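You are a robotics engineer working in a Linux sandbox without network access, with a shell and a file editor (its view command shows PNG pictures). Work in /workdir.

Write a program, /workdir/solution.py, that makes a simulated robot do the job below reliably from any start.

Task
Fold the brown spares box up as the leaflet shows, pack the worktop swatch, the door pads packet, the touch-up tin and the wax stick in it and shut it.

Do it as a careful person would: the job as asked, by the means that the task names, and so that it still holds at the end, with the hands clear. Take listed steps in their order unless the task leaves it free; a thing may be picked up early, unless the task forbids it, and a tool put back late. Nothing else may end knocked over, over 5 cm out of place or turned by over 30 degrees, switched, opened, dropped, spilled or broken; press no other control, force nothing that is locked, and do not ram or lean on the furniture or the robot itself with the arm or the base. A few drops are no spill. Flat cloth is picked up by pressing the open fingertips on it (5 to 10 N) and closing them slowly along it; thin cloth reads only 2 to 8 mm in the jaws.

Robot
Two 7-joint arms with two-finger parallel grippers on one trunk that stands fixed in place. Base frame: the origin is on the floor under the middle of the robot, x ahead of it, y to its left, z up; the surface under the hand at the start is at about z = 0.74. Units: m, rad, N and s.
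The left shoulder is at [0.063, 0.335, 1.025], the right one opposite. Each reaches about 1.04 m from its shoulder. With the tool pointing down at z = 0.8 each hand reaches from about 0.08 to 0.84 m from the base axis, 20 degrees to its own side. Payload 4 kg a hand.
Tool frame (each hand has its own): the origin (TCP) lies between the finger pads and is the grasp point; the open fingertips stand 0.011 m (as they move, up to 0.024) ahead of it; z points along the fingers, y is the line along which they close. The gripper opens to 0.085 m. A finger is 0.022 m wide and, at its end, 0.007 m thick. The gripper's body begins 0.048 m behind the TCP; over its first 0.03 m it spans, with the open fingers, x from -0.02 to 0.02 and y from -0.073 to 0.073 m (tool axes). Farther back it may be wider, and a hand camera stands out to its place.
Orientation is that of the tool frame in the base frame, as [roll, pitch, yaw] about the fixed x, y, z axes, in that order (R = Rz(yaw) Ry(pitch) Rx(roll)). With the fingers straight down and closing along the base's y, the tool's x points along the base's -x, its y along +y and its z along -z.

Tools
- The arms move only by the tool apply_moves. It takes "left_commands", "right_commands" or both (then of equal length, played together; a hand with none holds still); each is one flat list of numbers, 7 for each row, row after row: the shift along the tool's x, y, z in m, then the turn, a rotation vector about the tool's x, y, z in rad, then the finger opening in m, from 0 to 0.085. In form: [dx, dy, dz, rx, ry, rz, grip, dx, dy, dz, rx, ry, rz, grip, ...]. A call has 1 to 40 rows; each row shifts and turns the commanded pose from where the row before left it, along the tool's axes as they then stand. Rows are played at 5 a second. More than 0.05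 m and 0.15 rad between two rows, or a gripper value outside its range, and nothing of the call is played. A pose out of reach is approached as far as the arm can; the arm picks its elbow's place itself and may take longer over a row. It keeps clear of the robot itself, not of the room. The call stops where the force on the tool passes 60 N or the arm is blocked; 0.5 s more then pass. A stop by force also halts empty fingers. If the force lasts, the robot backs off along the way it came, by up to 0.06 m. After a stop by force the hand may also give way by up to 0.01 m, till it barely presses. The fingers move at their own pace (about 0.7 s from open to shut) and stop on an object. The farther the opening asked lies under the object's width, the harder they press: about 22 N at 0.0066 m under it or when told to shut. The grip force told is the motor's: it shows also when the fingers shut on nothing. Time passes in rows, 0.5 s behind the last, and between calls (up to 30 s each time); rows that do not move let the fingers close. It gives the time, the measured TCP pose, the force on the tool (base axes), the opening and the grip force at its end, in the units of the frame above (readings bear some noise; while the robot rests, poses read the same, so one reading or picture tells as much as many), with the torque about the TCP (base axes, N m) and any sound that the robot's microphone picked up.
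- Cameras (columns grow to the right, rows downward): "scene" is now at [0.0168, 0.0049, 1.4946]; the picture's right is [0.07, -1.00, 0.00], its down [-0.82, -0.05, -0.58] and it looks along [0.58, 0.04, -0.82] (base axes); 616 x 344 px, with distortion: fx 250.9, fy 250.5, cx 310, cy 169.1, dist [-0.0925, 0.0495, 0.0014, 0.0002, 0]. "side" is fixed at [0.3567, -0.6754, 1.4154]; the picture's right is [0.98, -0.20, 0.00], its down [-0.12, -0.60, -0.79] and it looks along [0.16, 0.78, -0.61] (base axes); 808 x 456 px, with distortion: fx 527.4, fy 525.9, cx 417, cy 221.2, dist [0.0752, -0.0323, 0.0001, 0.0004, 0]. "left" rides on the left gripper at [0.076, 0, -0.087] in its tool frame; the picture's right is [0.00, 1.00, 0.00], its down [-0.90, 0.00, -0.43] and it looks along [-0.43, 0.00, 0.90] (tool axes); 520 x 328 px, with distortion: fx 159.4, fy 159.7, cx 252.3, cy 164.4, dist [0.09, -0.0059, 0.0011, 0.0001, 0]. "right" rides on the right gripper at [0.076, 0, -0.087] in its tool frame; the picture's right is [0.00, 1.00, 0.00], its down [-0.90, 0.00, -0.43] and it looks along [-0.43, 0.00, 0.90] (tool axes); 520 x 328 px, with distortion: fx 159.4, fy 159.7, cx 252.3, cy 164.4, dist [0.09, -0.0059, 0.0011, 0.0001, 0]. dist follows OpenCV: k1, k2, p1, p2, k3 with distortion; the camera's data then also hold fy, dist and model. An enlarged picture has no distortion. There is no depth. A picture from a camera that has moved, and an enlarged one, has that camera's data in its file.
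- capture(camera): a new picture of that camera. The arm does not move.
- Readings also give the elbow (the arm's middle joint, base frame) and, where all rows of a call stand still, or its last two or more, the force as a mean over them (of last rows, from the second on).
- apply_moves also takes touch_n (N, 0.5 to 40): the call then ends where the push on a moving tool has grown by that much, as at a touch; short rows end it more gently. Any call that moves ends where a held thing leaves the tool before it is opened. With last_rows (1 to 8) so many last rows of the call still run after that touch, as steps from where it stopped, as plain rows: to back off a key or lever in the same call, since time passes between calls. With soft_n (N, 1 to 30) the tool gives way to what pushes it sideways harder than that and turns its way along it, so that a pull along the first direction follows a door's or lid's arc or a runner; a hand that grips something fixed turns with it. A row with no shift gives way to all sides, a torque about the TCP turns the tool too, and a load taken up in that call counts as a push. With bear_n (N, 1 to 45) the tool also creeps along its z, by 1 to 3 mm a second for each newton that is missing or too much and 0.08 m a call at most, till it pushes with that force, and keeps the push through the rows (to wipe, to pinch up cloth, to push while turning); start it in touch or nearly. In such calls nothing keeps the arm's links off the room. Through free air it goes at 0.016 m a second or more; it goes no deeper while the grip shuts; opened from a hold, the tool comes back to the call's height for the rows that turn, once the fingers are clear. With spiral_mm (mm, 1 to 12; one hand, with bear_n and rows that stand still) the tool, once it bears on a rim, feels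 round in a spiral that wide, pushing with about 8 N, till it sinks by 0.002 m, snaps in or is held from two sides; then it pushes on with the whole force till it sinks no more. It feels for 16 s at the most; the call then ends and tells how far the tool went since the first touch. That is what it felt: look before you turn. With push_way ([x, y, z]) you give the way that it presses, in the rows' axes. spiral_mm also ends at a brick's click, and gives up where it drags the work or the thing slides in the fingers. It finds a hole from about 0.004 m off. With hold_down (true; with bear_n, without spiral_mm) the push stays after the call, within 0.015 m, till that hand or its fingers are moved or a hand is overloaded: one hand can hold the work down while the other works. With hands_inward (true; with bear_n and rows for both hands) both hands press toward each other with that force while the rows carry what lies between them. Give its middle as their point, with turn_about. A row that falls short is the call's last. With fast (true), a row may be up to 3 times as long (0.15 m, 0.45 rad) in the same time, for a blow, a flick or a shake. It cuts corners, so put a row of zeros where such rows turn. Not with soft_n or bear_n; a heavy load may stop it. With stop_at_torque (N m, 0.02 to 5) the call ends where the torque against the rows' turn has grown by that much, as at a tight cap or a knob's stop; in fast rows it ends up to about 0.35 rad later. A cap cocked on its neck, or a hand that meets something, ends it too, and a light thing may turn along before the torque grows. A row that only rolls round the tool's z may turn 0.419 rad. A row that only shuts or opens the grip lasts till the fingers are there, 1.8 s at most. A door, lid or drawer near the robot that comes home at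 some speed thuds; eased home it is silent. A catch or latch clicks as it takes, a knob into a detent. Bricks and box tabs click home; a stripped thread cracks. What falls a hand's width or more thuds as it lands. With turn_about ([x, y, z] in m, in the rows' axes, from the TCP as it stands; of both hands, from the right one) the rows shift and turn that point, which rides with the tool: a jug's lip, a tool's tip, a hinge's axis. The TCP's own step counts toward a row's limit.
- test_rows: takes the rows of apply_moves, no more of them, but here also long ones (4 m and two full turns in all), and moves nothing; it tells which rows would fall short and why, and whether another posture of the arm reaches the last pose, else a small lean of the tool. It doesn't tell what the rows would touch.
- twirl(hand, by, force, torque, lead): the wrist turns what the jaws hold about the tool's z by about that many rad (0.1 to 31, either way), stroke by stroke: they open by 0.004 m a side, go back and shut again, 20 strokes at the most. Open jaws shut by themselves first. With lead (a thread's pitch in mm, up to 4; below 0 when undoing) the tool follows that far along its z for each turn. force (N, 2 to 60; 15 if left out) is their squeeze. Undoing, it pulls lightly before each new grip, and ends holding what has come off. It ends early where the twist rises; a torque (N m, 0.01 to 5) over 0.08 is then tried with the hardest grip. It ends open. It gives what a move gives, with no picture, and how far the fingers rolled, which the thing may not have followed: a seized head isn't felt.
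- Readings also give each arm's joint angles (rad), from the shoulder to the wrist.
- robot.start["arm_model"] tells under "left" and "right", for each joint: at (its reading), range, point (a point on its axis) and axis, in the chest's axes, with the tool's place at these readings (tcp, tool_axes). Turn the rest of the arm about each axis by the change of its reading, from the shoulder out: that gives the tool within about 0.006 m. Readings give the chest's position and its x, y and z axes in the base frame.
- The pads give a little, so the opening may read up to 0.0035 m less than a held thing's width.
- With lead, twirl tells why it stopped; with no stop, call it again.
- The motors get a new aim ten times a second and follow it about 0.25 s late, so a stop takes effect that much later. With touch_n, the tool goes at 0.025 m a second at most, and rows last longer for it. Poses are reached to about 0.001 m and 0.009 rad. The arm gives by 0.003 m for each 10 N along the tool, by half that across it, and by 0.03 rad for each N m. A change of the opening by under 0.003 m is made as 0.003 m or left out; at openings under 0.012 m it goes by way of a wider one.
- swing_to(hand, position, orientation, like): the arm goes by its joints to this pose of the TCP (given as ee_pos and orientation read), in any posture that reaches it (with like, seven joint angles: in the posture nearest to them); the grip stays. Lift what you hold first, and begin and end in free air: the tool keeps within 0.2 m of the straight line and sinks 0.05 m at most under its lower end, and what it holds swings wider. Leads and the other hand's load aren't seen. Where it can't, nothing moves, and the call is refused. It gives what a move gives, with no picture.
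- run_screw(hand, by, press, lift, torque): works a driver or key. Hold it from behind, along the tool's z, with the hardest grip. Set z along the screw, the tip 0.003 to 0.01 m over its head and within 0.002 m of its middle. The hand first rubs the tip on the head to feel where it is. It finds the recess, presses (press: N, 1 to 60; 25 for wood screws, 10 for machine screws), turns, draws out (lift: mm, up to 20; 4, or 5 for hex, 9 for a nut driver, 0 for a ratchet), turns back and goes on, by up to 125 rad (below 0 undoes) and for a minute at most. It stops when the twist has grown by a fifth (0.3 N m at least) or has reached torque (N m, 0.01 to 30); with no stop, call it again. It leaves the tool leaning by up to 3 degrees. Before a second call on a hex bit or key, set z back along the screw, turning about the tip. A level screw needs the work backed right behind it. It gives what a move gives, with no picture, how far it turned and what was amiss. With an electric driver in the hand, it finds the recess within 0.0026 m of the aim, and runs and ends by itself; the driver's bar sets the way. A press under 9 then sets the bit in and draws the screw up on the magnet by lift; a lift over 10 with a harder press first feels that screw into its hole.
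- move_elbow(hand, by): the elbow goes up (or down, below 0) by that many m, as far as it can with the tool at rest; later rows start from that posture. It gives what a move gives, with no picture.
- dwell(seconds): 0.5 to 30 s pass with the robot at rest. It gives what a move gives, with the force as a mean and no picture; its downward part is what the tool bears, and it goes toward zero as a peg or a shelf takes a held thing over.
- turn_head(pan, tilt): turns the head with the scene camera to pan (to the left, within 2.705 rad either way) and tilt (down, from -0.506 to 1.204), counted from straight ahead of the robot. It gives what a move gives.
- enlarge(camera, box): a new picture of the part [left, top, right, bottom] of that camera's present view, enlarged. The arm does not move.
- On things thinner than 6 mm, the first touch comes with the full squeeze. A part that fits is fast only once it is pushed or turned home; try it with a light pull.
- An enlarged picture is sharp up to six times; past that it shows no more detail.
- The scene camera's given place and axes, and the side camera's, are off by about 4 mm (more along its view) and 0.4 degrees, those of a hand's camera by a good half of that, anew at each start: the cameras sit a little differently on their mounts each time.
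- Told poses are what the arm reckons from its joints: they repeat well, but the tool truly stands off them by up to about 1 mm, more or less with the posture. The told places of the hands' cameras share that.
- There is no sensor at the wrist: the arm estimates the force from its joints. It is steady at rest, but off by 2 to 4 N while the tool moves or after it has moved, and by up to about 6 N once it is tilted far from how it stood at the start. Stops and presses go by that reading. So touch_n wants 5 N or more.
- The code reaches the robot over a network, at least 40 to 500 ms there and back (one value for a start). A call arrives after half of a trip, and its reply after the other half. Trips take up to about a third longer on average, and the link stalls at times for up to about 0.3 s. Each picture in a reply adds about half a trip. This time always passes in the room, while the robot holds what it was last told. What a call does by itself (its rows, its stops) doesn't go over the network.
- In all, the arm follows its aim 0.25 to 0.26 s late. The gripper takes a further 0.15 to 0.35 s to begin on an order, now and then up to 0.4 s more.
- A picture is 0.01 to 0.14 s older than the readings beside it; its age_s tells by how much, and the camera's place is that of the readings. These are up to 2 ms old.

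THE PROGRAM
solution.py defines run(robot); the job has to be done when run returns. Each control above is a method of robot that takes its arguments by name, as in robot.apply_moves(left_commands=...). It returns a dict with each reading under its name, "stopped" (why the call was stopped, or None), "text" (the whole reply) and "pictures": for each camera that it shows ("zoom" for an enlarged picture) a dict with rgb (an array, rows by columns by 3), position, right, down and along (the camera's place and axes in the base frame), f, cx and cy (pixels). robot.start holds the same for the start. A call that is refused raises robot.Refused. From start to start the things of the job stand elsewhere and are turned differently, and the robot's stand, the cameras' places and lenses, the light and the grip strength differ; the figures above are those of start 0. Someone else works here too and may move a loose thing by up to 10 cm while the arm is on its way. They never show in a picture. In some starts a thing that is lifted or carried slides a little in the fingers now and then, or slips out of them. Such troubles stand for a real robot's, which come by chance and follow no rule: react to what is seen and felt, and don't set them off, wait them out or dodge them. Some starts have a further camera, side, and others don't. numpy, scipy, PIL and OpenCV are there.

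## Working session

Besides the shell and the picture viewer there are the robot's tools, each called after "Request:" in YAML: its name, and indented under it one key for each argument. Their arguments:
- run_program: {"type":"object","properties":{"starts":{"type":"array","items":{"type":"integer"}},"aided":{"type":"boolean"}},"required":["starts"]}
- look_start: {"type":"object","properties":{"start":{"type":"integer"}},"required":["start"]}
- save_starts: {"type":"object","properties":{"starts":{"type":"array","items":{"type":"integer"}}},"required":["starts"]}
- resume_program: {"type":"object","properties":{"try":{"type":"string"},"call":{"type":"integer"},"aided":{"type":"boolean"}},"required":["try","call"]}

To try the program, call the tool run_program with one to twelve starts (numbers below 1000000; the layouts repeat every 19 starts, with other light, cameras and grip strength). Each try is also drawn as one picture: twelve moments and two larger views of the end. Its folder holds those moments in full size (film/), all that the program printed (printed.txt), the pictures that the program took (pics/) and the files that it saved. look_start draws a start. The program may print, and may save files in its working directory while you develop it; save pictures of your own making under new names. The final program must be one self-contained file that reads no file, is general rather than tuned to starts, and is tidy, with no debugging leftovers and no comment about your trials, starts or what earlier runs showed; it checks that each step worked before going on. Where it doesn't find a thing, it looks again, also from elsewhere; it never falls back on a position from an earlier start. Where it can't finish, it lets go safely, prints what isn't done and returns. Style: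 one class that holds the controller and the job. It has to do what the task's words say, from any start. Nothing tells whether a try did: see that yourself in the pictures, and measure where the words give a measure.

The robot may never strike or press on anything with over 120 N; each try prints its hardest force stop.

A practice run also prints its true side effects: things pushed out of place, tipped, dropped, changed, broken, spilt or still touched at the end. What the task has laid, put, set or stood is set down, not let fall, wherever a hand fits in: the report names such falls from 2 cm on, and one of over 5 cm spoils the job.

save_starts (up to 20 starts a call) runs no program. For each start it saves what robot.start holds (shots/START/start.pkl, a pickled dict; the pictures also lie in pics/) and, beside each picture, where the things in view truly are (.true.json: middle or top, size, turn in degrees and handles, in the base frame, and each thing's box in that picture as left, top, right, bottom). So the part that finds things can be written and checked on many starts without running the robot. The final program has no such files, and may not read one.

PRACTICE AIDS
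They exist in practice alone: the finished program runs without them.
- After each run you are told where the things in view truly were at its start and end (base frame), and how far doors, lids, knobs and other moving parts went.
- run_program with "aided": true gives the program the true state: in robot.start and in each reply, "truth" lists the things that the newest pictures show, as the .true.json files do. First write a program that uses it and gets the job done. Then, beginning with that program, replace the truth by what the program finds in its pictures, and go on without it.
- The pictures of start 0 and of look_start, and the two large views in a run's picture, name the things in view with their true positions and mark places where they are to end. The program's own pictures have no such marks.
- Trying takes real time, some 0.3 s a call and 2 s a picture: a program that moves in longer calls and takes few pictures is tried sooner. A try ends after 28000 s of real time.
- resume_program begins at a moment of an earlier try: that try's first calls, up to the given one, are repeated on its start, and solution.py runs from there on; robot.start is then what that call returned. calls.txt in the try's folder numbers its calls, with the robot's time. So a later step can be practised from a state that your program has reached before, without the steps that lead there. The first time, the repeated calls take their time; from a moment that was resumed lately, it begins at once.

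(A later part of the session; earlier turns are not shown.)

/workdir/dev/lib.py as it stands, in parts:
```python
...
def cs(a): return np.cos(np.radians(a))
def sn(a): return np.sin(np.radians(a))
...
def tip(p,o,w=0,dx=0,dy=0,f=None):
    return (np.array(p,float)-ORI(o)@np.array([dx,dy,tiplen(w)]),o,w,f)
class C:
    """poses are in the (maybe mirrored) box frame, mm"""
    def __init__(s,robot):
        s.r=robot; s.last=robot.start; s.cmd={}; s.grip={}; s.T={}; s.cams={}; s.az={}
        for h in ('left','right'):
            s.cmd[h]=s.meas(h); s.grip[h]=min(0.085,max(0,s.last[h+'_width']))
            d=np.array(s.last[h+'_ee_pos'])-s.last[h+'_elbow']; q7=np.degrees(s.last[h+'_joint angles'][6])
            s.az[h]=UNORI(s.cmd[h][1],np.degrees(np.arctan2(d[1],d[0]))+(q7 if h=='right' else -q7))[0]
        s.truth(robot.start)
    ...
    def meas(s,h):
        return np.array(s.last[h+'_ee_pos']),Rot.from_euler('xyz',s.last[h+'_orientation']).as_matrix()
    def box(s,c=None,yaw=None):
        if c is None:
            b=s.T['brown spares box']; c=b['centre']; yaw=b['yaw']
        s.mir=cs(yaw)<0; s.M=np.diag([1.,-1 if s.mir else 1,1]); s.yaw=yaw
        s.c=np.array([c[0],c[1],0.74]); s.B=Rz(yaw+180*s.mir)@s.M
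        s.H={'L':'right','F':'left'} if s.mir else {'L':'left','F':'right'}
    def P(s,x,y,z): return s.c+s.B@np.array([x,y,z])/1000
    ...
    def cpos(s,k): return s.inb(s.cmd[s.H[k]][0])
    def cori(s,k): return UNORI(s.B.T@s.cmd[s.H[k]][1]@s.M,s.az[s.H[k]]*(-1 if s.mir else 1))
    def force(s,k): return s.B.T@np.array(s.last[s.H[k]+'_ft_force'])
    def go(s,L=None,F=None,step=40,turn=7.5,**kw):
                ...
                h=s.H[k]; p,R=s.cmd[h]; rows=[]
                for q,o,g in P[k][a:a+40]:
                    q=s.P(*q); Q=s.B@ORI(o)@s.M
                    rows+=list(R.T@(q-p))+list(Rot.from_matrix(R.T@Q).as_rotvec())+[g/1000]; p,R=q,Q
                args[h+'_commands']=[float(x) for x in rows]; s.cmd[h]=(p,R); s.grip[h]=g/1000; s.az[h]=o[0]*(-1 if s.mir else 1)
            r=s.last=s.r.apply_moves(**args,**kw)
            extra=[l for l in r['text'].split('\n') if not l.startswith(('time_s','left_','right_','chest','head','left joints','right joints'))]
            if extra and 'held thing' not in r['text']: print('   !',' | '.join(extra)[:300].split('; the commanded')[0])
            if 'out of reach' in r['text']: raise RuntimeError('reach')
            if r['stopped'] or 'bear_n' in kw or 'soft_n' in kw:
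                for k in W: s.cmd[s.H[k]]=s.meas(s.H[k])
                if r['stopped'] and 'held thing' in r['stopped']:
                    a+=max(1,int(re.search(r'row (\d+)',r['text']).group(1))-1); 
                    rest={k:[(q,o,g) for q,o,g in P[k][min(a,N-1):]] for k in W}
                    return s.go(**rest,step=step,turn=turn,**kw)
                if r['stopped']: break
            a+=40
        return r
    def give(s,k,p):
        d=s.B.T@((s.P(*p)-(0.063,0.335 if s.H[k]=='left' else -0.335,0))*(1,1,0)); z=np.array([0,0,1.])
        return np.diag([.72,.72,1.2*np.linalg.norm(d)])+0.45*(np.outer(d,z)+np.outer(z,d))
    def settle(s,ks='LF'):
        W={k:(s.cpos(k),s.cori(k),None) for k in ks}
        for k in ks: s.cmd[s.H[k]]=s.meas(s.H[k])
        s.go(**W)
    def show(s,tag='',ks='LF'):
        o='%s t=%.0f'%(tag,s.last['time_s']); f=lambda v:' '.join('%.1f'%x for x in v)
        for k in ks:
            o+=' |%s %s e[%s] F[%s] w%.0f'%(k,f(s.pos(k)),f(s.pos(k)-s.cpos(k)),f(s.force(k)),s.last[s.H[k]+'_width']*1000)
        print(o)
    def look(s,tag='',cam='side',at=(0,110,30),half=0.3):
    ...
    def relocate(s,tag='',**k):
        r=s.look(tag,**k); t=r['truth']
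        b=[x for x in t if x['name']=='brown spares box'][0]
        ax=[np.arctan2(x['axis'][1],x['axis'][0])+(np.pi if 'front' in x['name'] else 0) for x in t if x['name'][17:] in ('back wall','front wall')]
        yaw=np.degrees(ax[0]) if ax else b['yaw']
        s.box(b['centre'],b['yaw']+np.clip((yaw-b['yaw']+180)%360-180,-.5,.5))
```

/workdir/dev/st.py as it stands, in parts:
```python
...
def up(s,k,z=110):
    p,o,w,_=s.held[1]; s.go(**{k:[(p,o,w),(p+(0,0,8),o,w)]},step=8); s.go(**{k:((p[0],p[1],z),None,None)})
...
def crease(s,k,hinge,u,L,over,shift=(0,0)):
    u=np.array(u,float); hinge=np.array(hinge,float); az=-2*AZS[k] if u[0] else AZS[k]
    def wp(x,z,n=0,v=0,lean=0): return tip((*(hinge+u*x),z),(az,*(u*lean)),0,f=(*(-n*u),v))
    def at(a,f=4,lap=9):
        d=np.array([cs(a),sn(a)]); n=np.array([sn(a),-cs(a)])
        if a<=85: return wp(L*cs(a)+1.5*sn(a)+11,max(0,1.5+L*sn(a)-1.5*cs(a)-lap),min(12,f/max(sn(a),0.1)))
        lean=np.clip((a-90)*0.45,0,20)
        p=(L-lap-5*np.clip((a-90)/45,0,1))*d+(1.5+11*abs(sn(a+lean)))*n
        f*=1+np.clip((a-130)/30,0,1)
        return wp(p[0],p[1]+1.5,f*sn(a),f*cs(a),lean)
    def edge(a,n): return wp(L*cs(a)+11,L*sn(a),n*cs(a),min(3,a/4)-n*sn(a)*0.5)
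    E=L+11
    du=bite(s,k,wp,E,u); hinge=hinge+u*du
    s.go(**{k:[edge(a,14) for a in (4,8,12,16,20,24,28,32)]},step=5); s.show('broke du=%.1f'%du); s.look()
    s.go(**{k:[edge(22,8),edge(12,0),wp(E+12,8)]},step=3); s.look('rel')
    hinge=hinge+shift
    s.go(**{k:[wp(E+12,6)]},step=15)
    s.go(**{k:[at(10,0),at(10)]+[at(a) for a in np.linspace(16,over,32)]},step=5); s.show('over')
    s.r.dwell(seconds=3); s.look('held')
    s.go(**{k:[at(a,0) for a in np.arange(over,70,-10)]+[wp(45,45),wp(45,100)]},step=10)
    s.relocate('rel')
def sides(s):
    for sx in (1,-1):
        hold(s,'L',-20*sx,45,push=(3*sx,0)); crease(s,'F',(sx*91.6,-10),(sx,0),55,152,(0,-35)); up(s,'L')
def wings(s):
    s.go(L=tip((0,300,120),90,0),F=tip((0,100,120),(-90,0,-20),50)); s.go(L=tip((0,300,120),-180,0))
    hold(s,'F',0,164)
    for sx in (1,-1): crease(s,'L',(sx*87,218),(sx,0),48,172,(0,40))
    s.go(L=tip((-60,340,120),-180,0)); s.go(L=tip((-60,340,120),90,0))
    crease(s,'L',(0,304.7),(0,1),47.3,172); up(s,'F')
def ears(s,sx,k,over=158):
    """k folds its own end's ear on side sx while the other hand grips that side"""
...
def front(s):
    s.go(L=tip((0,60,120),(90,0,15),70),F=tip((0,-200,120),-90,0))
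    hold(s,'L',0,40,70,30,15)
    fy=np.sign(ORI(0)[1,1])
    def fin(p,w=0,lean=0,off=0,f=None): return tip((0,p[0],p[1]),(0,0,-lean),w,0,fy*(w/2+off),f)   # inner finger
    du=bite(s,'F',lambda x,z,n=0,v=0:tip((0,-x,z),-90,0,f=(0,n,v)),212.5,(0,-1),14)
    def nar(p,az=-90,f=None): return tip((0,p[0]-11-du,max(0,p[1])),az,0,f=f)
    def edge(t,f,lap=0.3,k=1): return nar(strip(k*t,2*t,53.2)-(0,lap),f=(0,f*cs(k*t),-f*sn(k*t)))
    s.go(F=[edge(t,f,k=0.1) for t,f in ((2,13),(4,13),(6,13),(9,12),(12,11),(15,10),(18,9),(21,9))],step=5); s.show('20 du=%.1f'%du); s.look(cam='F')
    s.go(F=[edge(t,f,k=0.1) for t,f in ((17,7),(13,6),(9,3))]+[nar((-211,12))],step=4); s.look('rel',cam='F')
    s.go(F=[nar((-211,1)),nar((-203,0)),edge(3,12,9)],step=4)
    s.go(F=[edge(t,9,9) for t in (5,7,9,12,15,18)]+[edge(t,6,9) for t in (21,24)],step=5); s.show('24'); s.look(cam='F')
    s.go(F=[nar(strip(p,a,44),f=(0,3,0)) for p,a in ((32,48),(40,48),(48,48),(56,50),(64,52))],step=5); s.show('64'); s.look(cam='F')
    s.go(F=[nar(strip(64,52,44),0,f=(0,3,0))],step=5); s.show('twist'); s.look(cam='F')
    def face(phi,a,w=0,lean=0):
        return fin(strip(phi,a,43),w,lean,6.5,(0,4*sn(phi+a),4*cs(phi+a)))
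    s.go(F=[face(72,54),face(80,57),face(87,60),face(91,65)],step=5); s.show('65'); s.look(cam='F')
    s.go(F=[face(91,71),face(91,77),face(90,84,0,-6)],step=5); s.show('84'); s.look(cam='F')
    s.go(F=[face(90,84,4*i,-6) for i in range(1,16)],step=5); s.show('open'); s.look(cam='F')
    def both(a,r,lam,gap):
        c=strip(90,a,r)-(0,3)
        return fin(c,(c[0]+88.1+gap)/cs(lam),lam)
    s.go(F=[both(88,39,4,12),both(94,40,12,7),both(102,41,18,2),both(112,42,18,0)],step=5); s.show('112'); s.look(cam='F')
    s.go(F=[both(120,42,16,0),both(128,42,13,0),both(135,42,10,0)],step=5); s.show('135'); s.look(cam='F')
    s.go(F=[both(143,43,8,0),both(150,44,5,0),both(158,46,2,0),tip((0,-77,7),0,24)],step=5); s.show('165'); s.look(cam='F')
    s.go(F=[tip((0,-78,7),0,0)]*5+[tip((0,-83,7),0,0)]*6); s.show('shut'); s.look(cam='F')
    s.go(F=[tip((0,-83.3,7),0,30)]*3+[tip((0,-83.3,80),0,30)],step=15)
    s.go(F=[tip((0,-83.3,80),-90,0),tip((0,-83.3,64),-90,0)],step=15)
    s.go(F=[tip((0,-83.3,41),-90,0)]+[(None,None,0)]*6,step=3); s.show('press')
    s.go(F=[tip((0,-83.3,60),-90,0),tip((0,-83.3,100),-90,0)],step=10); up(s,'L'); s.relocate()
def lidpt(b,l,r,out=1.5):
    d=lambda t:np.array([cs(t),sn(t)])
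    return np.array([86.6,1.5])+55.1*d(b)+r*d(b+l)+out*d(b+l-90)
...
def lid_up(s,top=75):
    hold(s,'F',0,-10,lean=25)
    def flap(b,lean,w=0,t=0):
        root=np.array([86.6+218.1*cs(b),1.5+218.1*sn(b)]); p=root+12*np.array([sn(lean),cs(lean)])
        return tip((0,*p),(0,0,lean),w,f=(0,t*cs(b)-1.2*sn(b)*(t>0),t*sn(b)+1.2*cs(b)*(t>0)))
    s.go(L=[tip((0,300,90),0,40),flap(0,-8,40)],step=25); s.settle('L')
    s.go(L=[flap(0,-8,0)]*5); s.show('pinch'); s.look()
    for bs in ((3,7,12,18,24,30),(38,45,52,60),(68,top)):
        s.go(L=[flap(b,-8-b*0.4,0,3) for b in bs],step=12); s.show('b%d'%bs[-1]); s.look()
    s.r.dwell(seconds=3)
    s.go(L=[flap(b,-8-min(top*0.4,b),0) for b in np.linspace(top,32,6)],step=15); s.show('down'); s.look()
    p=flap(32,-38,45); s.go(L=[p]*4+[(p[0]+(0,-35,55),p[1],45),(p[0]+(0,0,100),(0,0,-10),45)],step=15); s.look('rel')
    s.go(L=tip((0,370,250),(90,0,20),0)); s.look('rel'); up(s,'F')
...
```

Request:
resume_program:
  try: "runs/038_start14"
  call: 196
  aided: true

```text
start 14: the program ran to its end; ended at 658 s after 27 calls; force stops 0; side effects: none; picture: runs/039_start14/film.png
truly, at the start (base frame, m): brown spares box middle [0.471, 0.035, 0.741], turned -176.0 degrees; worktop swatch middle [0.468, 0.37, 0.75], turned -162.0 degrees; brown spares box inside top [0.471, 0.033, 0.743], turned -176.0 degrees; door pads packet middle [0.54, -0.441, 0.75], turned -119.0 degrees; touch-up tin middle [0.597, 0.271, 0.753], turned -119.0 degrees; wax stick middle [0.755, 0.199, 0.749], turned 65.0 degrees; brown spares box back wall middle [0.478, -0.079, 0.741], turned to -0.0 degrees (shut 90.0, open 0.0); brown spares box right back ear middle [0.359, -0.085, 0.741], turned to 0.0 degrees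 (shut 90.0, open 0.0); brown spares box lid middle [0.485, -0.188, 0.741], turned to 0.0 degrees (shut 90.0, open 0.0); brown spares box right lid wing middle [0.377, -0.198, 0.741], turned to 0.0 degrees (shut 90.0, open 0.0); brown spares box left back ear middle [0.597, -0.07, 0.741], turned to 0.0 degrees (shut 90.0, open 0.0); brown spares box right side middle [0.352, 0.027, 0.741], turned to -0.0 degrees (shut 90.0, open 0.0); brown spares box left lid wing middle [0.594, -0.185, 0.741], turned to 0.0 degrees (shut 90.0, open 0.0); brown spares box inner wall middle [0.46, 0.21, 0.741], turned to -0.0 degrees (shut 90.0, open 0.0); brown spares box wall top middle [0.462, 0.18, 0.741], turned to -0.0 degrees (shut 90.0, open 0.0); brown spares box left side middle [0.59, 0.042, 0.741], turned to 0.0 degrees (shut 90.0, open 0.0)
truly, at the end (base frame, m): brown spares box middle [0.506, 0.042, 0.742], turned -178.0 degrees; worktop swatch middle [0.468, 0.37, 0.75], turned -162.0 degrees; door pads packet middle [0.54, -0.441, 0.75], turned -119.0 degrees; touch-up tin middle [0.597, 0.271, 0.753], turned -119.0 degrees; wax stick middle [0.755, 0.199, 0.749], turned 65.0 degrees; brown spares box wall top middle [0.502, 0.126, 0.797], turned to 89.5 degrees (shut 90.0, open 0.0); brown spares box lid flap middle [0.504, 0.091, 0.874], turned to 95.9 degrees (shut 90.0, open 0.0); brown spares box front wall middle [0.502, 0.129, 0.769], turned to 89.5 degrees (shut 90.0, open 0.0); brown spares box inner wall middle [0.502, 0.122, 0.769], turned to 89.7 degrees (shut 90.0, open 0.0); brown spares box lid middle [0.507, 0.014, 0.845], turned to 60.3 degrees (shut 90.0, open 0.0); brown spares box right lid wing middle [0.422, 0.026, 0.83], turned to 98.7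 degrees (shut 90.0, open 0.0); brown spares box left lid wing middle [0.589, 0.033, 0.83], turned to 99.9 degrees (shut 90.0, open 0.0); brown spares box right side middle [0.414, 0.038, 0.769], turned to 89.6 degrees (shut 90.0, open 0.0); brown spares box left side middle [0.597, 0.046, 0.769], turned to 89.6 degrees (shut 90.0, open 0.0); brown spares box back wall middle [0.509, -0.048, 0.769], turned to 82.8 degrees (shut 90.0, open 0.0); brown spares box left back ear middle [0.571, -0.039, 0.769], turned to 89.1 degrees (shut 90.0, open 0.0)
truly, parts that move: brown spares box back wall turns from 90 (shut) to 0 (open) degrees: -0 at the start, -0 to 90.5 on the way, 82.8 at the end; brown spares box right back ear turns from 90 (shut) to 0 (open) degrees: 0 at the start, 0 to 90 on the way, 89.3 at the end; brown spares box lid turns from 90 (shut) to 0 (open) degrees: 0 at the start, 0 to 93.1 on the way, 60.3 at the end; brown spares box right lid wing turns from 90 (shut) to 0 (open) degrees: 0 at the start, 0 to 98.9 on the way, 98.7 at the end; brown spares box left back ear turns from 90 (shut) to 0 (open) degrees: 0 at the start, 0 to 90.1 on the way, 89.1 at the end; brown spares box right side turns from 90 (shut) to 0 (open) degrees: -0 at the start, -0 to 89.6 on the way, 89.6 at the end; brown spares box left lid wing turns from 90 (shut) to 0 (open) degrees: 0 at the start, 0 to 100 on the way, 99.9 at the end; brown spares box inner wall turns from 90 (shut) to 0 (open) degrees: -0 at the start, -0 to 89.7 on the way, 89.7 at the end
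 t=370 |L 0.1 25.9 81.7 e[0.0 0.0 0.0] F[1.7 -1.1 5.4] w0 |F -0.8 -207.4 153.1 e[0.0 0.0 0.0] F[1.8 1.9 0.1] w0
l90 t=371 |L -0.3 25.7 81.0 e[1.7 0.1 4.2] F[3.3 -1.8 11.0] w0 |F -0.8 -207.4 153.2 e[-0.1 -0.0 0.1] F[1.8 1.9 0.1] w0
  LOOK  [ 0.05 -1.    1.  ] 0 t0 BACK=90 FLAP=96 TOP=90 far_be=90 far_side=90 far_wing=100 lid=93 nr_be=90 nr_side=90 nr_wing=99
 t=402 |L -0.7 25.9 81.0 e[1.4 0.3 4.2] F[2.6 -1.5 11.9] w0
 t=432 |L -0.9 26.0 80.9 e[1.2 0.3 4.1] F[2.3 -1.2 12.0] w0
 t=463 |L -1.0 26.2 80.9 e[1.1 0.6 4.1] F[2.0 -1.1 12.1] w0
 t=493 |L -1.1 26.2 80.9 e[1.0 0.5 4.1] F[1.7 -0.9 12.1] w0
 t=524 |L -1.2 26.2 80.9 e[0.9 0.5 4.1] F[1.6 -1.0 12.3] w0
 t=554 |L -1.2 26.2 80.9 e[0.9 0.5 4.1] F[1.5 -0.9 12.3] w0
 t=585 |L -1.3 26.2 80.9 e[0.8 0.5 4.1] F[1.1 -0.9 12.3] w0
 t=616 |L -1.3 26.2 80.9 e[0.8 0.5 4.1] F[1.2 -1.0 12.1] w0
 t=617 |L -0.8 24.3 84.6 e[-0.8 0.1 -0.9] F[0.2 1.4 1.9] w0
  LOOK  [ 0.05 -1.    1.  ] 1 t0 BACK=89 FLAP=96 TOP=90 far_be=90 far_side=90 far_wing=100 lid=90 nr_be=90 nr_side=90 nr_wing=99
 t=618 |L -0.9 24.6 86.3 e[-0.9 0.4 -1.2] F[-0.2 0.6 2.0] w0
  LOOK  [ 0.05 -1.    1.  ] 1 t0 BACK=89 FLAP=96 TOP=90 far_be=90 far_side=90 far_wing=100 lid=88 nr_be=90 nr_side=90 nr_wing=99
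 t=618 |L -0.9 24.8 89.2 e[-0.9 0.6 -1.3] F[-0.9 0.9 1.0] w0
  LOOK  [ 0.05 -1.    1.  ] 1 t0 BACK=89 FLAP=96 TOP=90 far_be=90 far_side=90 far_wing=100 lid=85 nr_be=90 nr_side=90 nr_wing=99
 t=620 |L -0.6 24.8 94.6 e[-0.6 0.6 -0.9] F[-0.1 1.1 -0.4] w0
  LOOK  [ 0.05 -1.    1.  ] 1 t0 BACK=87 FLAP=96 TOP=90 far_be=89 far_side=90 far_wing=100 lid=82 nr_be=89 nr_side=90 nr_wing=99
 t=621 |L -0.2 24.4 104.2 e[-0.2 0.3 -1.3] F[-1.4 0.2 0.4] w0
  LOOK  [ 0.05 -1.    1.  ] 1 t0 BACK=86 FLAP=96 TOP=90 far_be=89 far_side=90 far_wing=100 lid=77 nr_be=89 nr_side=90 nr_wing=99
 t=622 |L -0.7 24.6 114.9 e[-0.7 0.4 -0.6] F[-1.7 -0.1 0.6] w0
  LOOK  [ 0.05 -1.    1.  ] 1 t0 BACK=85 FLAP=96 TOP=90 far_be=89 far_side=90 far_wing=100 lid=71 nr_be=89 nr_side=90 nr_wing=99
rel t=628 |L 0.4 163.8 284.9 e[0.4 -0.4 -0.6] F[-0.7 -0.1 -0.3] w0 |F -0.8 -207.4 153.1 e[0.0 0.0 0.0] F[1.8 1.4 0.0] w0
  LOOK  [ 0.05 -1.    2.  ] 1 t0 BACK=83 FLAP=96 FRONT=90 INNER=90 TOP=90 far_side=90 far_wing=100 lid=60 nr_side=90 nr_wing=99
  LOOK  [ 0.05 -1.    2.  ] 1 t0 BACK=83 FLAP=96 FRONT=90 INNER=90 TOP=90 far_side=90 far_wing=100 lid=60 nr_side=90 nr_wing=99
```

```bash
cd /workdir
grep -h "the commanded" -r runs/*/printed.txt | cut -c1-600 | head -4; grep -h "held thing" -r runs/*/printed.txt | cut -c1-500 | head -2; python - <<'E'
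import pickle
d=pickle.load(open('shots/14/start.pkl','rb')); print([k for k in d]); print(d['text'][:200] if 'text' in d else '')
E
```

```text
   ! stopped in row 10 (left hand): the force on the tool changed by as much as was asked; the commanded pose now lies on the row's line, as far along as the tool got
   ! stopped in row 11 (right hand): the force on the tool changed by as much as was asked; the commanded pose now lies on the row's line, as far along as the tool got
   ! stopped in row 3 (left hand): the held thing left the tool; the commanded pose is now the measured one
   ! stopped in row 3 (right hand): the held thing left the tool; the commanded pose is now the measured one
   ! stopped in row 4 (left hand): the held thing left the tool
   ! stopped in row 4 (right hand): the held thing left the tool
['stopped', 'text', 'time_s', 'left_ee_pos', 'left_orientation', 'left_ft_force', 'left_torque', 'left_width', 'left_grip_force', 'left_joint angles', 'left_elbow', 'right_ee_pos', 'right_orientation', 'right_ft_force', 'right_torque', 'right_width', 'right_grip_force', 'right_joint angles', 'right_elbow', 'chest position', 'chest axes', 'head pan, tilt', 'pictures', 'arm_model']
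time_s: 0.0
left_ee_pos: [0.4123, 0.2034, 1.0779]
left_orientation: [3.142, 0.0, -3.141]
left_ft_force: [0.0, 0.0, 0.0]
left_torque: [0.0, 0.0, 0.0]
left_width: 0.0852
left_grip_force: 0.1
left_joint 
```

```bash
cd /workdir && python - <<'E'
t=open('dev/lib.py').read()
old=t[t.index("            if r['stopped'] or 'bear_n' in kw"):t.index("            a+=40\n")]
new='''            if r['stopped']:
                idle={k:[(s.cpos(k),s.cori(k),None)] for k in 'LF' if k not in W}
                for k in 'LF': s.cmd[s.H[k]]=s.meas(s.H[k])
                if 'held thing' in r['stopped']:
                    a+=max(1,int(re.search(r'row (\\d+)',r['text']).group(1))-1); 
                    rest={k:[(q,o,g) for q,o,g in P[k][min(a,N-1):]] for k in W}
                    return s.go(**rest,**idle,step=step,turn=turn,**kw)
                if idle: s.go(**idle,step=5)
                break
'''
t=t.replace(old,new)
t=t.replace("            if 'out of reach' in r['text']","            s.clicks+=r['text'].count('click')\n            if 'out of reach' in r['text']").replace("s.r=robot; s.last","s.clicks=0; s.r=robot; s.last")
t=t.replace("    def settle(s,","""    def bear(s,k,n,tol=2.5):
        for i in range(3):
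            d=n-s.force(k)[2]
            if abs(d)<tol: break
            s.go(**{k:[(s.cpos(k),None,None,(0,0,-d))]*2},step=4)
    def settle(s,""")
open('dev/lib.py','w').write(t)
t=open('dev/st.py').read()
a=t.index("    s.go(F=[tip((0,-78,7),0,0)]*5"); b=t.index("def lidpt")
t=t[:a]+'''    latch(s)
def latch(s):
    o=(0,-46,0)
    s.go(F=[tip((25,-80,23),o,24)],step=8,turn=6); s.show('lean'); s.look(cam='F')
    s.go(F=[tip((25,-82,20),o,14)]*3+[tip((25,-83,17),o,14,f=(0,0,-18))],step=4); s.bear('F',22); s.show('loose'); s.look(cam='F')
    s.go(F=[(None,None,0)]*5); s.show('shut'); s.look(cam='F')
    s.go(F=[(None,None,14)]*4); s.show('loose'); s.look(cam='F')
    s.bear('F',42); s.show('push'); s.look(cam='F')
    s.go(F=[tip((25,-83.3,20),o,14)],step=6)
    s.go(F=[tip((25,-83.3,22),o,60)]*3+[tip((25,-83.3,90),o,60),tip((0,-100,110),-90,0)],step=15); s.look(cam='F'); up(s,'L'); s.relocate()
'''+t[b:]
t=t.replace("crease(s,'L',(0,304.7),(0,1),47.3,172)","crease(s,'L',(0,304.7),(0,1),47.3,88)")
t=t.replace("for a in np.arange(over,70,-10)]+[wp(45,45),wp(45,100)]","for a in np.arange(over,min(70,over-55),-10)]+[wp(70 if over<100 else 45,45),wp(70 if over<100 else 45,100)]")
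t=t.replace("(sx,0),48,172,(0,40))","(sx,0),48,163,(0,40))")
t=t.replace("p=root+12*np.array([sn(lean),cs(lean)])","p=root+14*np.array([sn(lean),cs(lean)])")
t=t.replace("s.go(L=[tip((0,300,90),0,40),flap(0,-8,40)],step=25)","s.go(L=[tip((0,350,90),(0,0,25),40),tip((0,345,70),(0,0,30),40),flap(0,30,40)],step=25)")
t=t.replace("s.go(L=[flap(0,-8,0)]*5)","s.go(L=[flap(0,30,0)]*5)").replace("flap(b,-8-b*0.4,0,3)","flap(b,30-b*0.8,0,3)").replace("flap(b,-8-min(top*0.4,b),0)","flap(b,30-b*0.8,0)")
t=t.replace("p=flap(32,-38,45); s.go(L=[p]*4+[(p[0]+(0,-35,55),p[1],45),(p[0]+(0,0,100),(0,0,-10),45)],step=15)","p=flap(32,4,45); s.go(L=[p]*4+[(p[0]+(0,5,70),p[1],45)],step=15)")
open('dev/st.py','w').write(t)
E
cat > dev/e11.py <<'E'
def run(robot):
    s=C(robot); s.box()
    s.go(L=(None,90,50),F=(None,180,0))
    s.go(L=tip((0,60,130),(90,0,20),50),F=tip((100,-130,130),(180,0,0),0))
    sides(s)
    s.go(F=tip((-100,-150,130),180,0)); s.go(F=(None,-90,0))
    s.go(L=tip((-100,100,130),(90,0,15),45),F=tip((100,-130,130),(-90,0,0),0))
    for sx,k in ((-1,'F'),(-1,'L'),(1,'L'),(1,'F')): ears(s,sx,k)
    front(s)
    wings(s)
    lid_up(s)
E
cat dev/lib.py dev/st.py dev/e11.py > solution.py
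```

```text
(no output)
```

Request:
run_program:
  starts: [14]
  aided: true

```text
start 14: the program ran to its end; ended at 401 s after 199 calls; force stops 1, the hardest at 62 N; side effects: none; picture: runs/040_start14/film.png
truly, at the start (base frame, m): brown spares box middle [0.471, 0.035, 0.741], turned -176.0 degrees; worktop swatch middle [0.468, 0.37, 0.75], turned -162.0 degrees; brown spares box inside top [0.471, 0.033, 0.743], turned -176.0 degrees; door pads packet middle [0.54, -0.441, 0.75], turned -119.0 degrees; touch-up tin middle [0.597, 0.271, 0.753], turned -119.0 degrees; wax stick middle [0.755, 0.199, 0.749], turned 65.0 degrees; brown spares box back wall middle [0.478, -0.079, 0.741], turned to -0.0 degrees (shut 90.0, open 0.0); brown spares box right back ear middle [0.359, -0.085, 0.741], turned to 0.0 degrees (shut 90.0, open 0.0); brown spares box lid middle [0.485, -0.188, 0.741], turned to 0.0 degrees (shut 90.0, open 0.0); brown spares box right lid wing middle [0.377, -0.198, 0.741], turned to 0.0 degrees (shut 90.0, open 0.0); brown spares box left back ear middle [0.597, -0.07, 0.741], turned to 0.0 degrees (shut 90.0, open 0.0); brown spares box right side middle [0.352, 0.027, 0.741], turned to -0.0 degrees (shut 90.0, open 0.0); brown spares box left lid wing middle [0.594, -0.185, 0.741], turned to 0.0 degrees (shut 90.0, open 0.0); brown spares box inner wall middle [0.46, 0.21, 0.741], turned to -0.0 degrees (shut 90.0, open 0.0); brown spares box wall top middle [0.462, 0.18, 0.741], turned to -0.0 degrees (shut 90.0, open 0.0); brown spares box left side middle [0.59, 0.042, 0.741], turned to 0.0 degrees (shut 90.0, open 0.0)
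truly, at the end (base frame, m): brown spares box middle [0.484, 0.041, 0.741], turned -176.0 degrees; worktop swatch middle [0.468, 0.37, 0.75], turned -162.0 degrees; brown spares box inside top [0.484, 0.039, 0.743], turned -176.0 degrees; door pads packet middle [0.54, -0.441, 0.75], turned -119.0 degrees; touch-up tin middle [0.597, 0.271, 0.753], turned -119.0 degrees; wax stick middle [0.755, 0.199, 0.749], turned 65.0 degrees; brown spares box inner wall middle [0.478, 0.135, 0.801], turned to 68.7 degrees (shut 90.0, open 0.0); brown spares box wall top middle [0.476, 0.161, 0.788], turned to 39.9 degrees (shut 90.0, open 0.0); brown spares box front wall middle [0.477, 0.144, 0.763], turned to 52.0 degrees (shut 90.0, open 0.0); brown spares box right front ear middle [0.411, 0.123, 0.773], turned to 82.3 degrees (shut 90.0, open 0.0); brown spares box left front ear middle [0.544, 0.132, 0.773], turned to 81.6 degrees (shut 90.0, open 0.0); brown spares box left side middle [0.579, 0.047, 0.769], turned to 82.5 degrees (shut 90.0, open 0.0); brown spares box right side middle [0.388, 0.034, 0.769], turned to 81.2 degrees (shut 90.0, open 0.0); brown spares box left back ear middle [0.556, -0.042, 0.773], turned to 81.9 degrees (shut 90.0, open 0.0); brown spares box right back ear middle [0.423, -0.052, 0.773], turned to 79.9 degrees (shut 90.0, open 0.0); brown spares box back wall middle [0.491, -0.07, 0.754], turned to 27.8 degrees (shut 90.0, open 0.0)
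truly, parts that move: brown spares box back wall turns from 90 (shut) to 0 (open) degrees: -0 at the start, -0 to 70.6 on the way, 27.8 at the end; brown spares box right back ear turns from 90 (shut) to 0 (open) degrees: 0 at the start, -38.4 to 157.3 on the way, 79.9 at the end; brown spares box lid turns from 90 (shut) to 0 (open) degrees: 0 at the start, 0 to 9.5 on the way, 0.5 at the end; brown spares box right lid wing turns from 90 (shut) to 0 (open) degrees: 0 at the start, 0 to 164.5 on the way, 94.4 at the end; brown spares box left back ear turns from 90 (shut) to 0 (open) degrees: 0 at the start, -39.6 to 161.8 on the way, 81.9 at the end; brown spares box right side turns from 90 (shut) to 0 (open) degrees: -0 at the start, -0 to 149.5 on the way, 81.2 at the end; brown spares box left lid wing turns from 90 (shut) to 0 (open) degrees: 0 at the start, 0 to 172 on the way, 98.8 at the end; brown spares box inner wall turns from 90 (shut) to 0 (open) degrees: -0 at the start, -0 to 118.1 on the way, 68.7 at the end
] w0 |F -3.7 154.9 24.5 e[7.9 1.8 20.7] F[2.9 -2.9 30.7] w54
  LOOK held [-0.79 -3.06  2.  ] 0 t0 FLAP=94 far_be=82 far_side=85 far_wing=99 nr_be=80 nr_fe=84 nr_side=85 nr_wing=94
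   ! stops so far: 1, the hardest at 62 N
  LOOK rel [-0.79 -3.06  2.  ] 0 t0 FLAP=52 far_be=82 far_side=85 far_wing=99 nr_be=80 nr_fe=84 nr_side=85 nr_wing=94
   ! stops so far: 1, the hardest at 62 N
   ! stops so far: 1, the hardest at 62 N
   ! stops so far: 1, the hardest at 62 N
   ! stops so far: 1, the hardest at 62 N
   ! stops so far: 1, the hardest at 62 N
hold t=368 |F -0.6 -18.4 25.3 e[4.8 4.5 16.9] F[1.0 2.6 28.6] w53
   ! stops so far: 1, the hardest at 62 N
   ! stops so far: 1, the hardest at 62 N
   ! stops so far: 1, the hardest at 62 N
pinch t=375 |L 0.1 323.1 34.3 e[0.1 -0.6 -0.1] F[-0.1 -2.7 -0.1] w3 |F -0.6 -18.4 25.3 e[4.8 4.5 16.9] F[0.6 2.4 30.4] w53
  LOOK  [0. 0. 1.] 0 t0 FLAP=60 FRONT=52 INNER=69 TOP=40 far_be=82 far_fe=83 far_side=85 nr_fe=84 nr_side=85
   ! stops so far: 1, the hardest at 62 N
b30 t=379 |L -0.1 279.4 148.3 e[-0.6 -1.4 -1.3] F[-1.7 -3.9 -4.1] w3 |F -0.7 -18.4 25.3 e[4.7 4.5 16.9] F[0.7 2.6 30.3] w53
  LOOK  [0. 0. 1.] 0 t0 FLAP=51 FRONT=52 INNER=69 TOP=40 far_be=82 far_fe=83 far_side=85 lid=10 nr_fe=84 nr_side=85
   ! stops so far: 1, the hardest at 62 N
b60 t=382 |L 0.1 183.8 227.2 e[-0.6 -0.2 -1.1] F[0.2 -0.8 -5.8] w3 |F -0.8 -18.2 25.3 e[4.6 4.7 16.9] F[0.5 2.5 30.2] w53
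  LOOK  [0. 0. 1.] 0 t0 BACK=55 FLAP=45 FRONT=52 INNER=69 TOP=40 far_fe=82 far_side=84 lid=8 nr_fe=82 nr_side=82
   ! stops so far: 1, the hardest at 62 N
b75 t=384 |L 0.2 124.4 245.8 e[-0.4 1.0 -1.2] F[0.9 0.5 -6.7] w3 |F -0.9 -18.1 25.3 e[4.4 4.8 16.9] F[0.1 2.5 30.5] w53
  LOOK  [-0.07  1.    1.  ] 0 t0 BACK=70 FLAP=42 FRONT=52 INNER=69 TOP=40 far_fe=82 far_side=82 lid=7 nr_fe=82 nr_side=81
   ! stops so far: 1, the hardest at 62 N
down t=391 |L -1.2 274.6 156.1 e[-1.2 0.1 1.2] F[-2.8 -3.5 0.6] w3 |F -0.9 -18.1 25.3 e[4.4 4.8 16.9] F[0.5 2.6 30.4] w53
  LOOK  [0. 0. 1.] 0 t0 FLAP=53 FRONT=52 INNER=69 TOP=40 far_be=82 far_fe=82 far_side=82 nr_fe=82 nr_side=81
   ! stops so far: 1, the hardest at 62 N
  LOOK rel [0. 0. 1.] 0 t0 FLAP=52 FRONT=52 INNER=69 TOP=40 far_be=82 far_fe=82 far_side=82 nr_be=80 nr_fe=82 nr_side=81
   ! stops so far: 1, the hardest at 62 N
  LOOK rel [0. 0. 1.] 0 t0 BACK=28 FRONT=52 INNER=69 TOP=40 far_be=82 far_fe=82 far_side=82 nr_be=80 nr_fe=82 nr_side=81
   ! stops so far: 1, the hardest at 62 N
   ! stops so far: 1, the hardest at 62 N
```

```bash
cd /workdir && grep -v "stops so far: 1, the hardest at 62 N$" runs/040_start14/printed.txt | cut -c1-190 | sed -n '19,62p'
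```

```text
  LOOK rel [-0.96 -1.04  2.  ] 0 t0 far_be=82 far_fe=-16 far_side=84 nr_be=80
  LOOK rel [0.97 1.03 2.  ] 0 t0 far_be=82 far_fe=80 far_side=84 nr_be=80 nr_fe=82
hold t=161 |L -1.8 43.5 19.1 e[4.0 -4.9 16.7] F[-3.3 -0.3 30.2] w76
bite t=169 |L -1.6 46.4 18.3 e[4.2 -2.0 15.9] F[-1.6 2.3 26.8] w76 |F 0.0 -208.6 24.0 e[0.2 -8.8 -0.2] F[1.4 -13.8 0.7] w0
20 du=-3.9 t=172 |L -1.8 47.0 18.9 e[4.0 -1.4 16.4] F[-2.1 3.7 30.4] w75 |F 0.2 -191.0 68.7 e[0.3 -3.9 1.7] F[1.3 -7.3 2.8] w0
  LOOK  [-0.16  4.    1.  ] -1 t0 FRONT=2 INNER=15 TOP=29 far_be=82 far_fe=80 far_side=84 nr_be=80 nr_fe=82 nr_side=84
  LOOK rel [-0.16  4.    1.  ] -1 t0 INNER=3 TOP=11 far_be=82 far_fe=80 far_side=84 nr_be=80 nr_fe=82 nr_side=84
24 t=183 |L -1.7 47.1 18.9 e[4.1 -1.3 16.4] F[-2.2 3.7 30.4] w75 |F 0.3 -162.7 94.7 e[0.7 -1.4 0.8] F[2.6 -2.9 -0.4] w0
  LOOK  [-0.16  4.    1.  ] -1 t0 FRONT=30 INNER=13 TOP=29 far_be=82 far_fe=80 far_side=84 nr_be=80 nr_fe=82 nr_side=84
64 t=187 |L -1.7 47.0 18.9 e[4.1 -1.4 16.4] F[-2.0 3.6 30.4] w75 |F 0.5 -96.6 123.0 e[0.5 -0.5 1.1] F[1.0 -1.3 1.0] w0
  LOOK  [-0.16  4.    1.  ] -1 t0 FRONT=76 INNER=8 TOP=22 far_be=82 far_fe=87 far_side=81 nr_be=80 nr_fe=87 nr_side=82
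twist t=190 |L -1.7 47.0 18.9 e[4.1 -1.4 16.4] F[-2.3 3.8 30.3] w75 |F 0.1 -96.6 122.8 e[0.1 -0.5 0.9] F[1.6 -0.1 0.4] w0
  LOOK  [-0.16  4.    1.  ] -1 t0 FRONT=78 INNER=6 TOP=19 far_be=82 far_fe=87 far_side=81 nr_be=80 nr_fe=87 nr_side=82
65 t=194 |L -1.6 47.0 18.9 e[4.2 -1.4 16.4] F[-2.2 3.6 30.4] w75 |F 0.3 -48.9 102.6 e[0.9 -1.6 1.3] F[-0.8 -2.5 2.5] w0
  LOOK  [-0.16  4.    1.  ] -1 t0 FRONT=93 INNER=13 TOP=46 far_be=82 far_fe=107 far_side=81 nr_be=80 nr_fe=110 nr_side=82
84 t=196 |L -1.7 47.0 18.9 e[4.1 -1.4 16.4] F[-2.1 3.7 30.2] w75 |F 0.2 -41.4 91.7 e[0.9 0.3 4.9] F[-0.8 -3.3 8.1] w0
  LOOK  [-0.16  4.    1.  ] -1 t0 FRONT=93 INNER=24 TOP=53 far_be=82 far_fe=106 far_side=81 nr_be=80 nr_fe=110 nr_side=82
open t=199 |L -1.6 47.0 18.9 e[4.2 -1.4 16.4] F[-1.9 3.5 30.3] w75 |F 0.1 -69.7 87.9 e[0.8 2.4 3.1] F[1.1 1.6 4.6] w62
  LOOK  [-0.16  4.    1.  ] -1 t0 FRONT=92 INNER=22 TOP=56 far_be=82 far_fe=106 far_side=82 nr_be=80 nr_fe=105 nr_side=82
112 t=202 |L -1.7 47.0 18.9 e[4.1 -1.4 16.4] F[-1.7 3.4 30.0] w75 |F 0.3 -66.1 62.2 e[0.3 4.5 11.0] F[-3.3 2.4 18.9] w54
  LOOK  [-0.16  4.    1.  ] -1 t0 FRONT=91 INNER=81 TOP=25 far_be=82 far_fe=99 far_side=83 nr_be=80 nr_fe=98 nr_side=82
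135 t=204 |L -1.6 46.9 18.9 e[4.2 -1.5 16.4] F[-2.0 3.5 30.2] w75 |F 0.9 -69.2 50.4 e[0.9 3.3 6.9] F[-1.7 1.2 13.5] w45
  LOOK  [-0.16  4.    1.  ] -1 t0 FRONT=89 INNER=99 TOP=42 far_be=82 far_fe=89 far_side=85 nr_be=80 nr_fe=89 nr_side=85
165 t=206 |L -1.7 46.9 18.9 e[4.1 -1.5 16.4] F[-2.0 3.2 30.0] w75 |F 1.2 -67.8 40.0 e[1.2 9.2 9.2] F[0.2 8.6 13.6] w42
  LOOK  [-0.16  4.    1.  ] -1 t0 FRONT=89 INNER=110 TOP=51 far_be=82 far_fe=90 far_side=86 nr_be=80 nr_fe=90 nr_side=86
lean t=211 |L -0.5 45.3 18.9 e[5.3 -3.0 16.4] F[-1.1 2.2 32.7] w75 |F 6.9 -79.6 40.1 e[-1.0 0.4 0.6] F[-0.5 3.8 2.6] w24
  LOOK  [0.92 2.04 1.  ] -1 t0 FRONT=90 INNER=116 TOP=50 far_be=82 far_fe=90 far_side=88 nr_be=80 nr_fe=90 nr_side=88
loose t=214 |L -0.6 45.3 18.9 e[5.2 -3.0 16.4] F[-0.9 1.9 32.4] w75 |F 4.1 -80.8 33.8 e[-1.0 3.6 7.5] F[-2.7 7.0 22.6] w15
  LOOK  [0.92 2.04 1.  ] -1 t0 FRONT=90 INNER=115 TOP=60 far_be=82 far_fe=90 far_side=88 nr_be=80 nr_fe=90 nr_side=88
shut t=216 |L -0.6 45.2 18.9 e[5.2 -3.1 16.4] F[-0.9 1.8 32.4] w75 |F 4.2 -81.8 33.9 e[-1.0 2.6 7.6] F[-1.8 6.4 22.8] w9
  LOOK  [0.92 2.04 1.  ] -1 t0 FRONT=90 INNER=118 TOP=62 far_be=82 far_fe=90 far_side=88 nr_be=80 nr_fe=90 nr_side=88
loose t=218 |L -0.5 45.2 18.8 e[5.3 -3.1 16.4] F[-0.8 2.1 32.8] w75 |F 3.6 -81.5 34.8 e[-1.6 2.9 8.5] F[1.5 3.0 3.1] w15
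  LOOK  [0.92 2.04 1.  ] -1 t0 FRONT=90 INNER=117 TOP=58 far_be=82 far_fe=90 far_side=88 nr_be=80 nr_fe=90 nr_side=88
   ! stops so far: 1, the hardest at 62 N | stopped in row 7 (left hand): the force on the tool passed its limit at 62 N (the readings are from after the stop)
push t=226 |L -1.5 44.9 19.4 e[4.3 -3.5 16.9] F[-0.7 0.6 33.9] w75 |F 4.2 -81.8 30.4 e[5.8 4.0 16.7] F[6.9 1.4 41.8] w16
  LOOK  [ 2.04 -0.92  1.  ] -1 t0 FRONT=89 INNER=100 TOP=72 far_be=82 far_fe=90 far_side=88 nr_be=80 nr_fe=90 nr_side=88
  LOOK  [ 3.04 -0.88  1.  ] -1 t0 FRONT=52 INNER=69 TOP=40 far_be=82 far_fe=84 far_side=85 nr_be=80 nr_fe=84 nr_side=85
  LOOK  [ 3.04 -0.88  2.  ] -1 t0 FRONT=52 INNER=69 TOP=40 far_be=82 far_fe=84 far_side=85 nr_be=80 nr_fe=84 nr_side=85
hold t=256 |F -1.7 156.7 25.2 e[3.7 6.3 21.4] F[-0.4 0.9 31.1] w52
bite t=264 |L 141.0 220.1 24.8 e[9.6 2.1 5.4] F[15.1 0.9 1.5] w0 |F -3.2 156.5 25.1 e[2.2 6.1 21.3] F[-2.8 0.1 32.1] w52
broke du=-5.0 t=266 |L 133.1 220.5 49.9 e[8.1 2.5 4.0] F[10.5 0.1 2.8] w0 |F -3.8 156.4 25.2 e[1.6 6.0 21.4] F[-3.4 -0.4 32.2] w52
  LOOK  [ 0.05 -1.    2.  ] 1 t0 far_be=82 far_side=85 far_wing=32 nr_be=80 nr_fe=84 nr_side=85
  LOOK rel [ 0.05 -1.    2.  ] 1 t0 far_be=82 far_side=85 far_wing=13 nr_be=80 nr_fe=84 nr_side=85
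over t=279 |L 57.0 258.7 32.7 e[2.2 0.4 1.9] F[5.5 -0.1 8.0] w0 |F -3.7 156.3 25.2 e[1.7 5.9 21.4] F[-2.9 -0.0 31.8] w52
```

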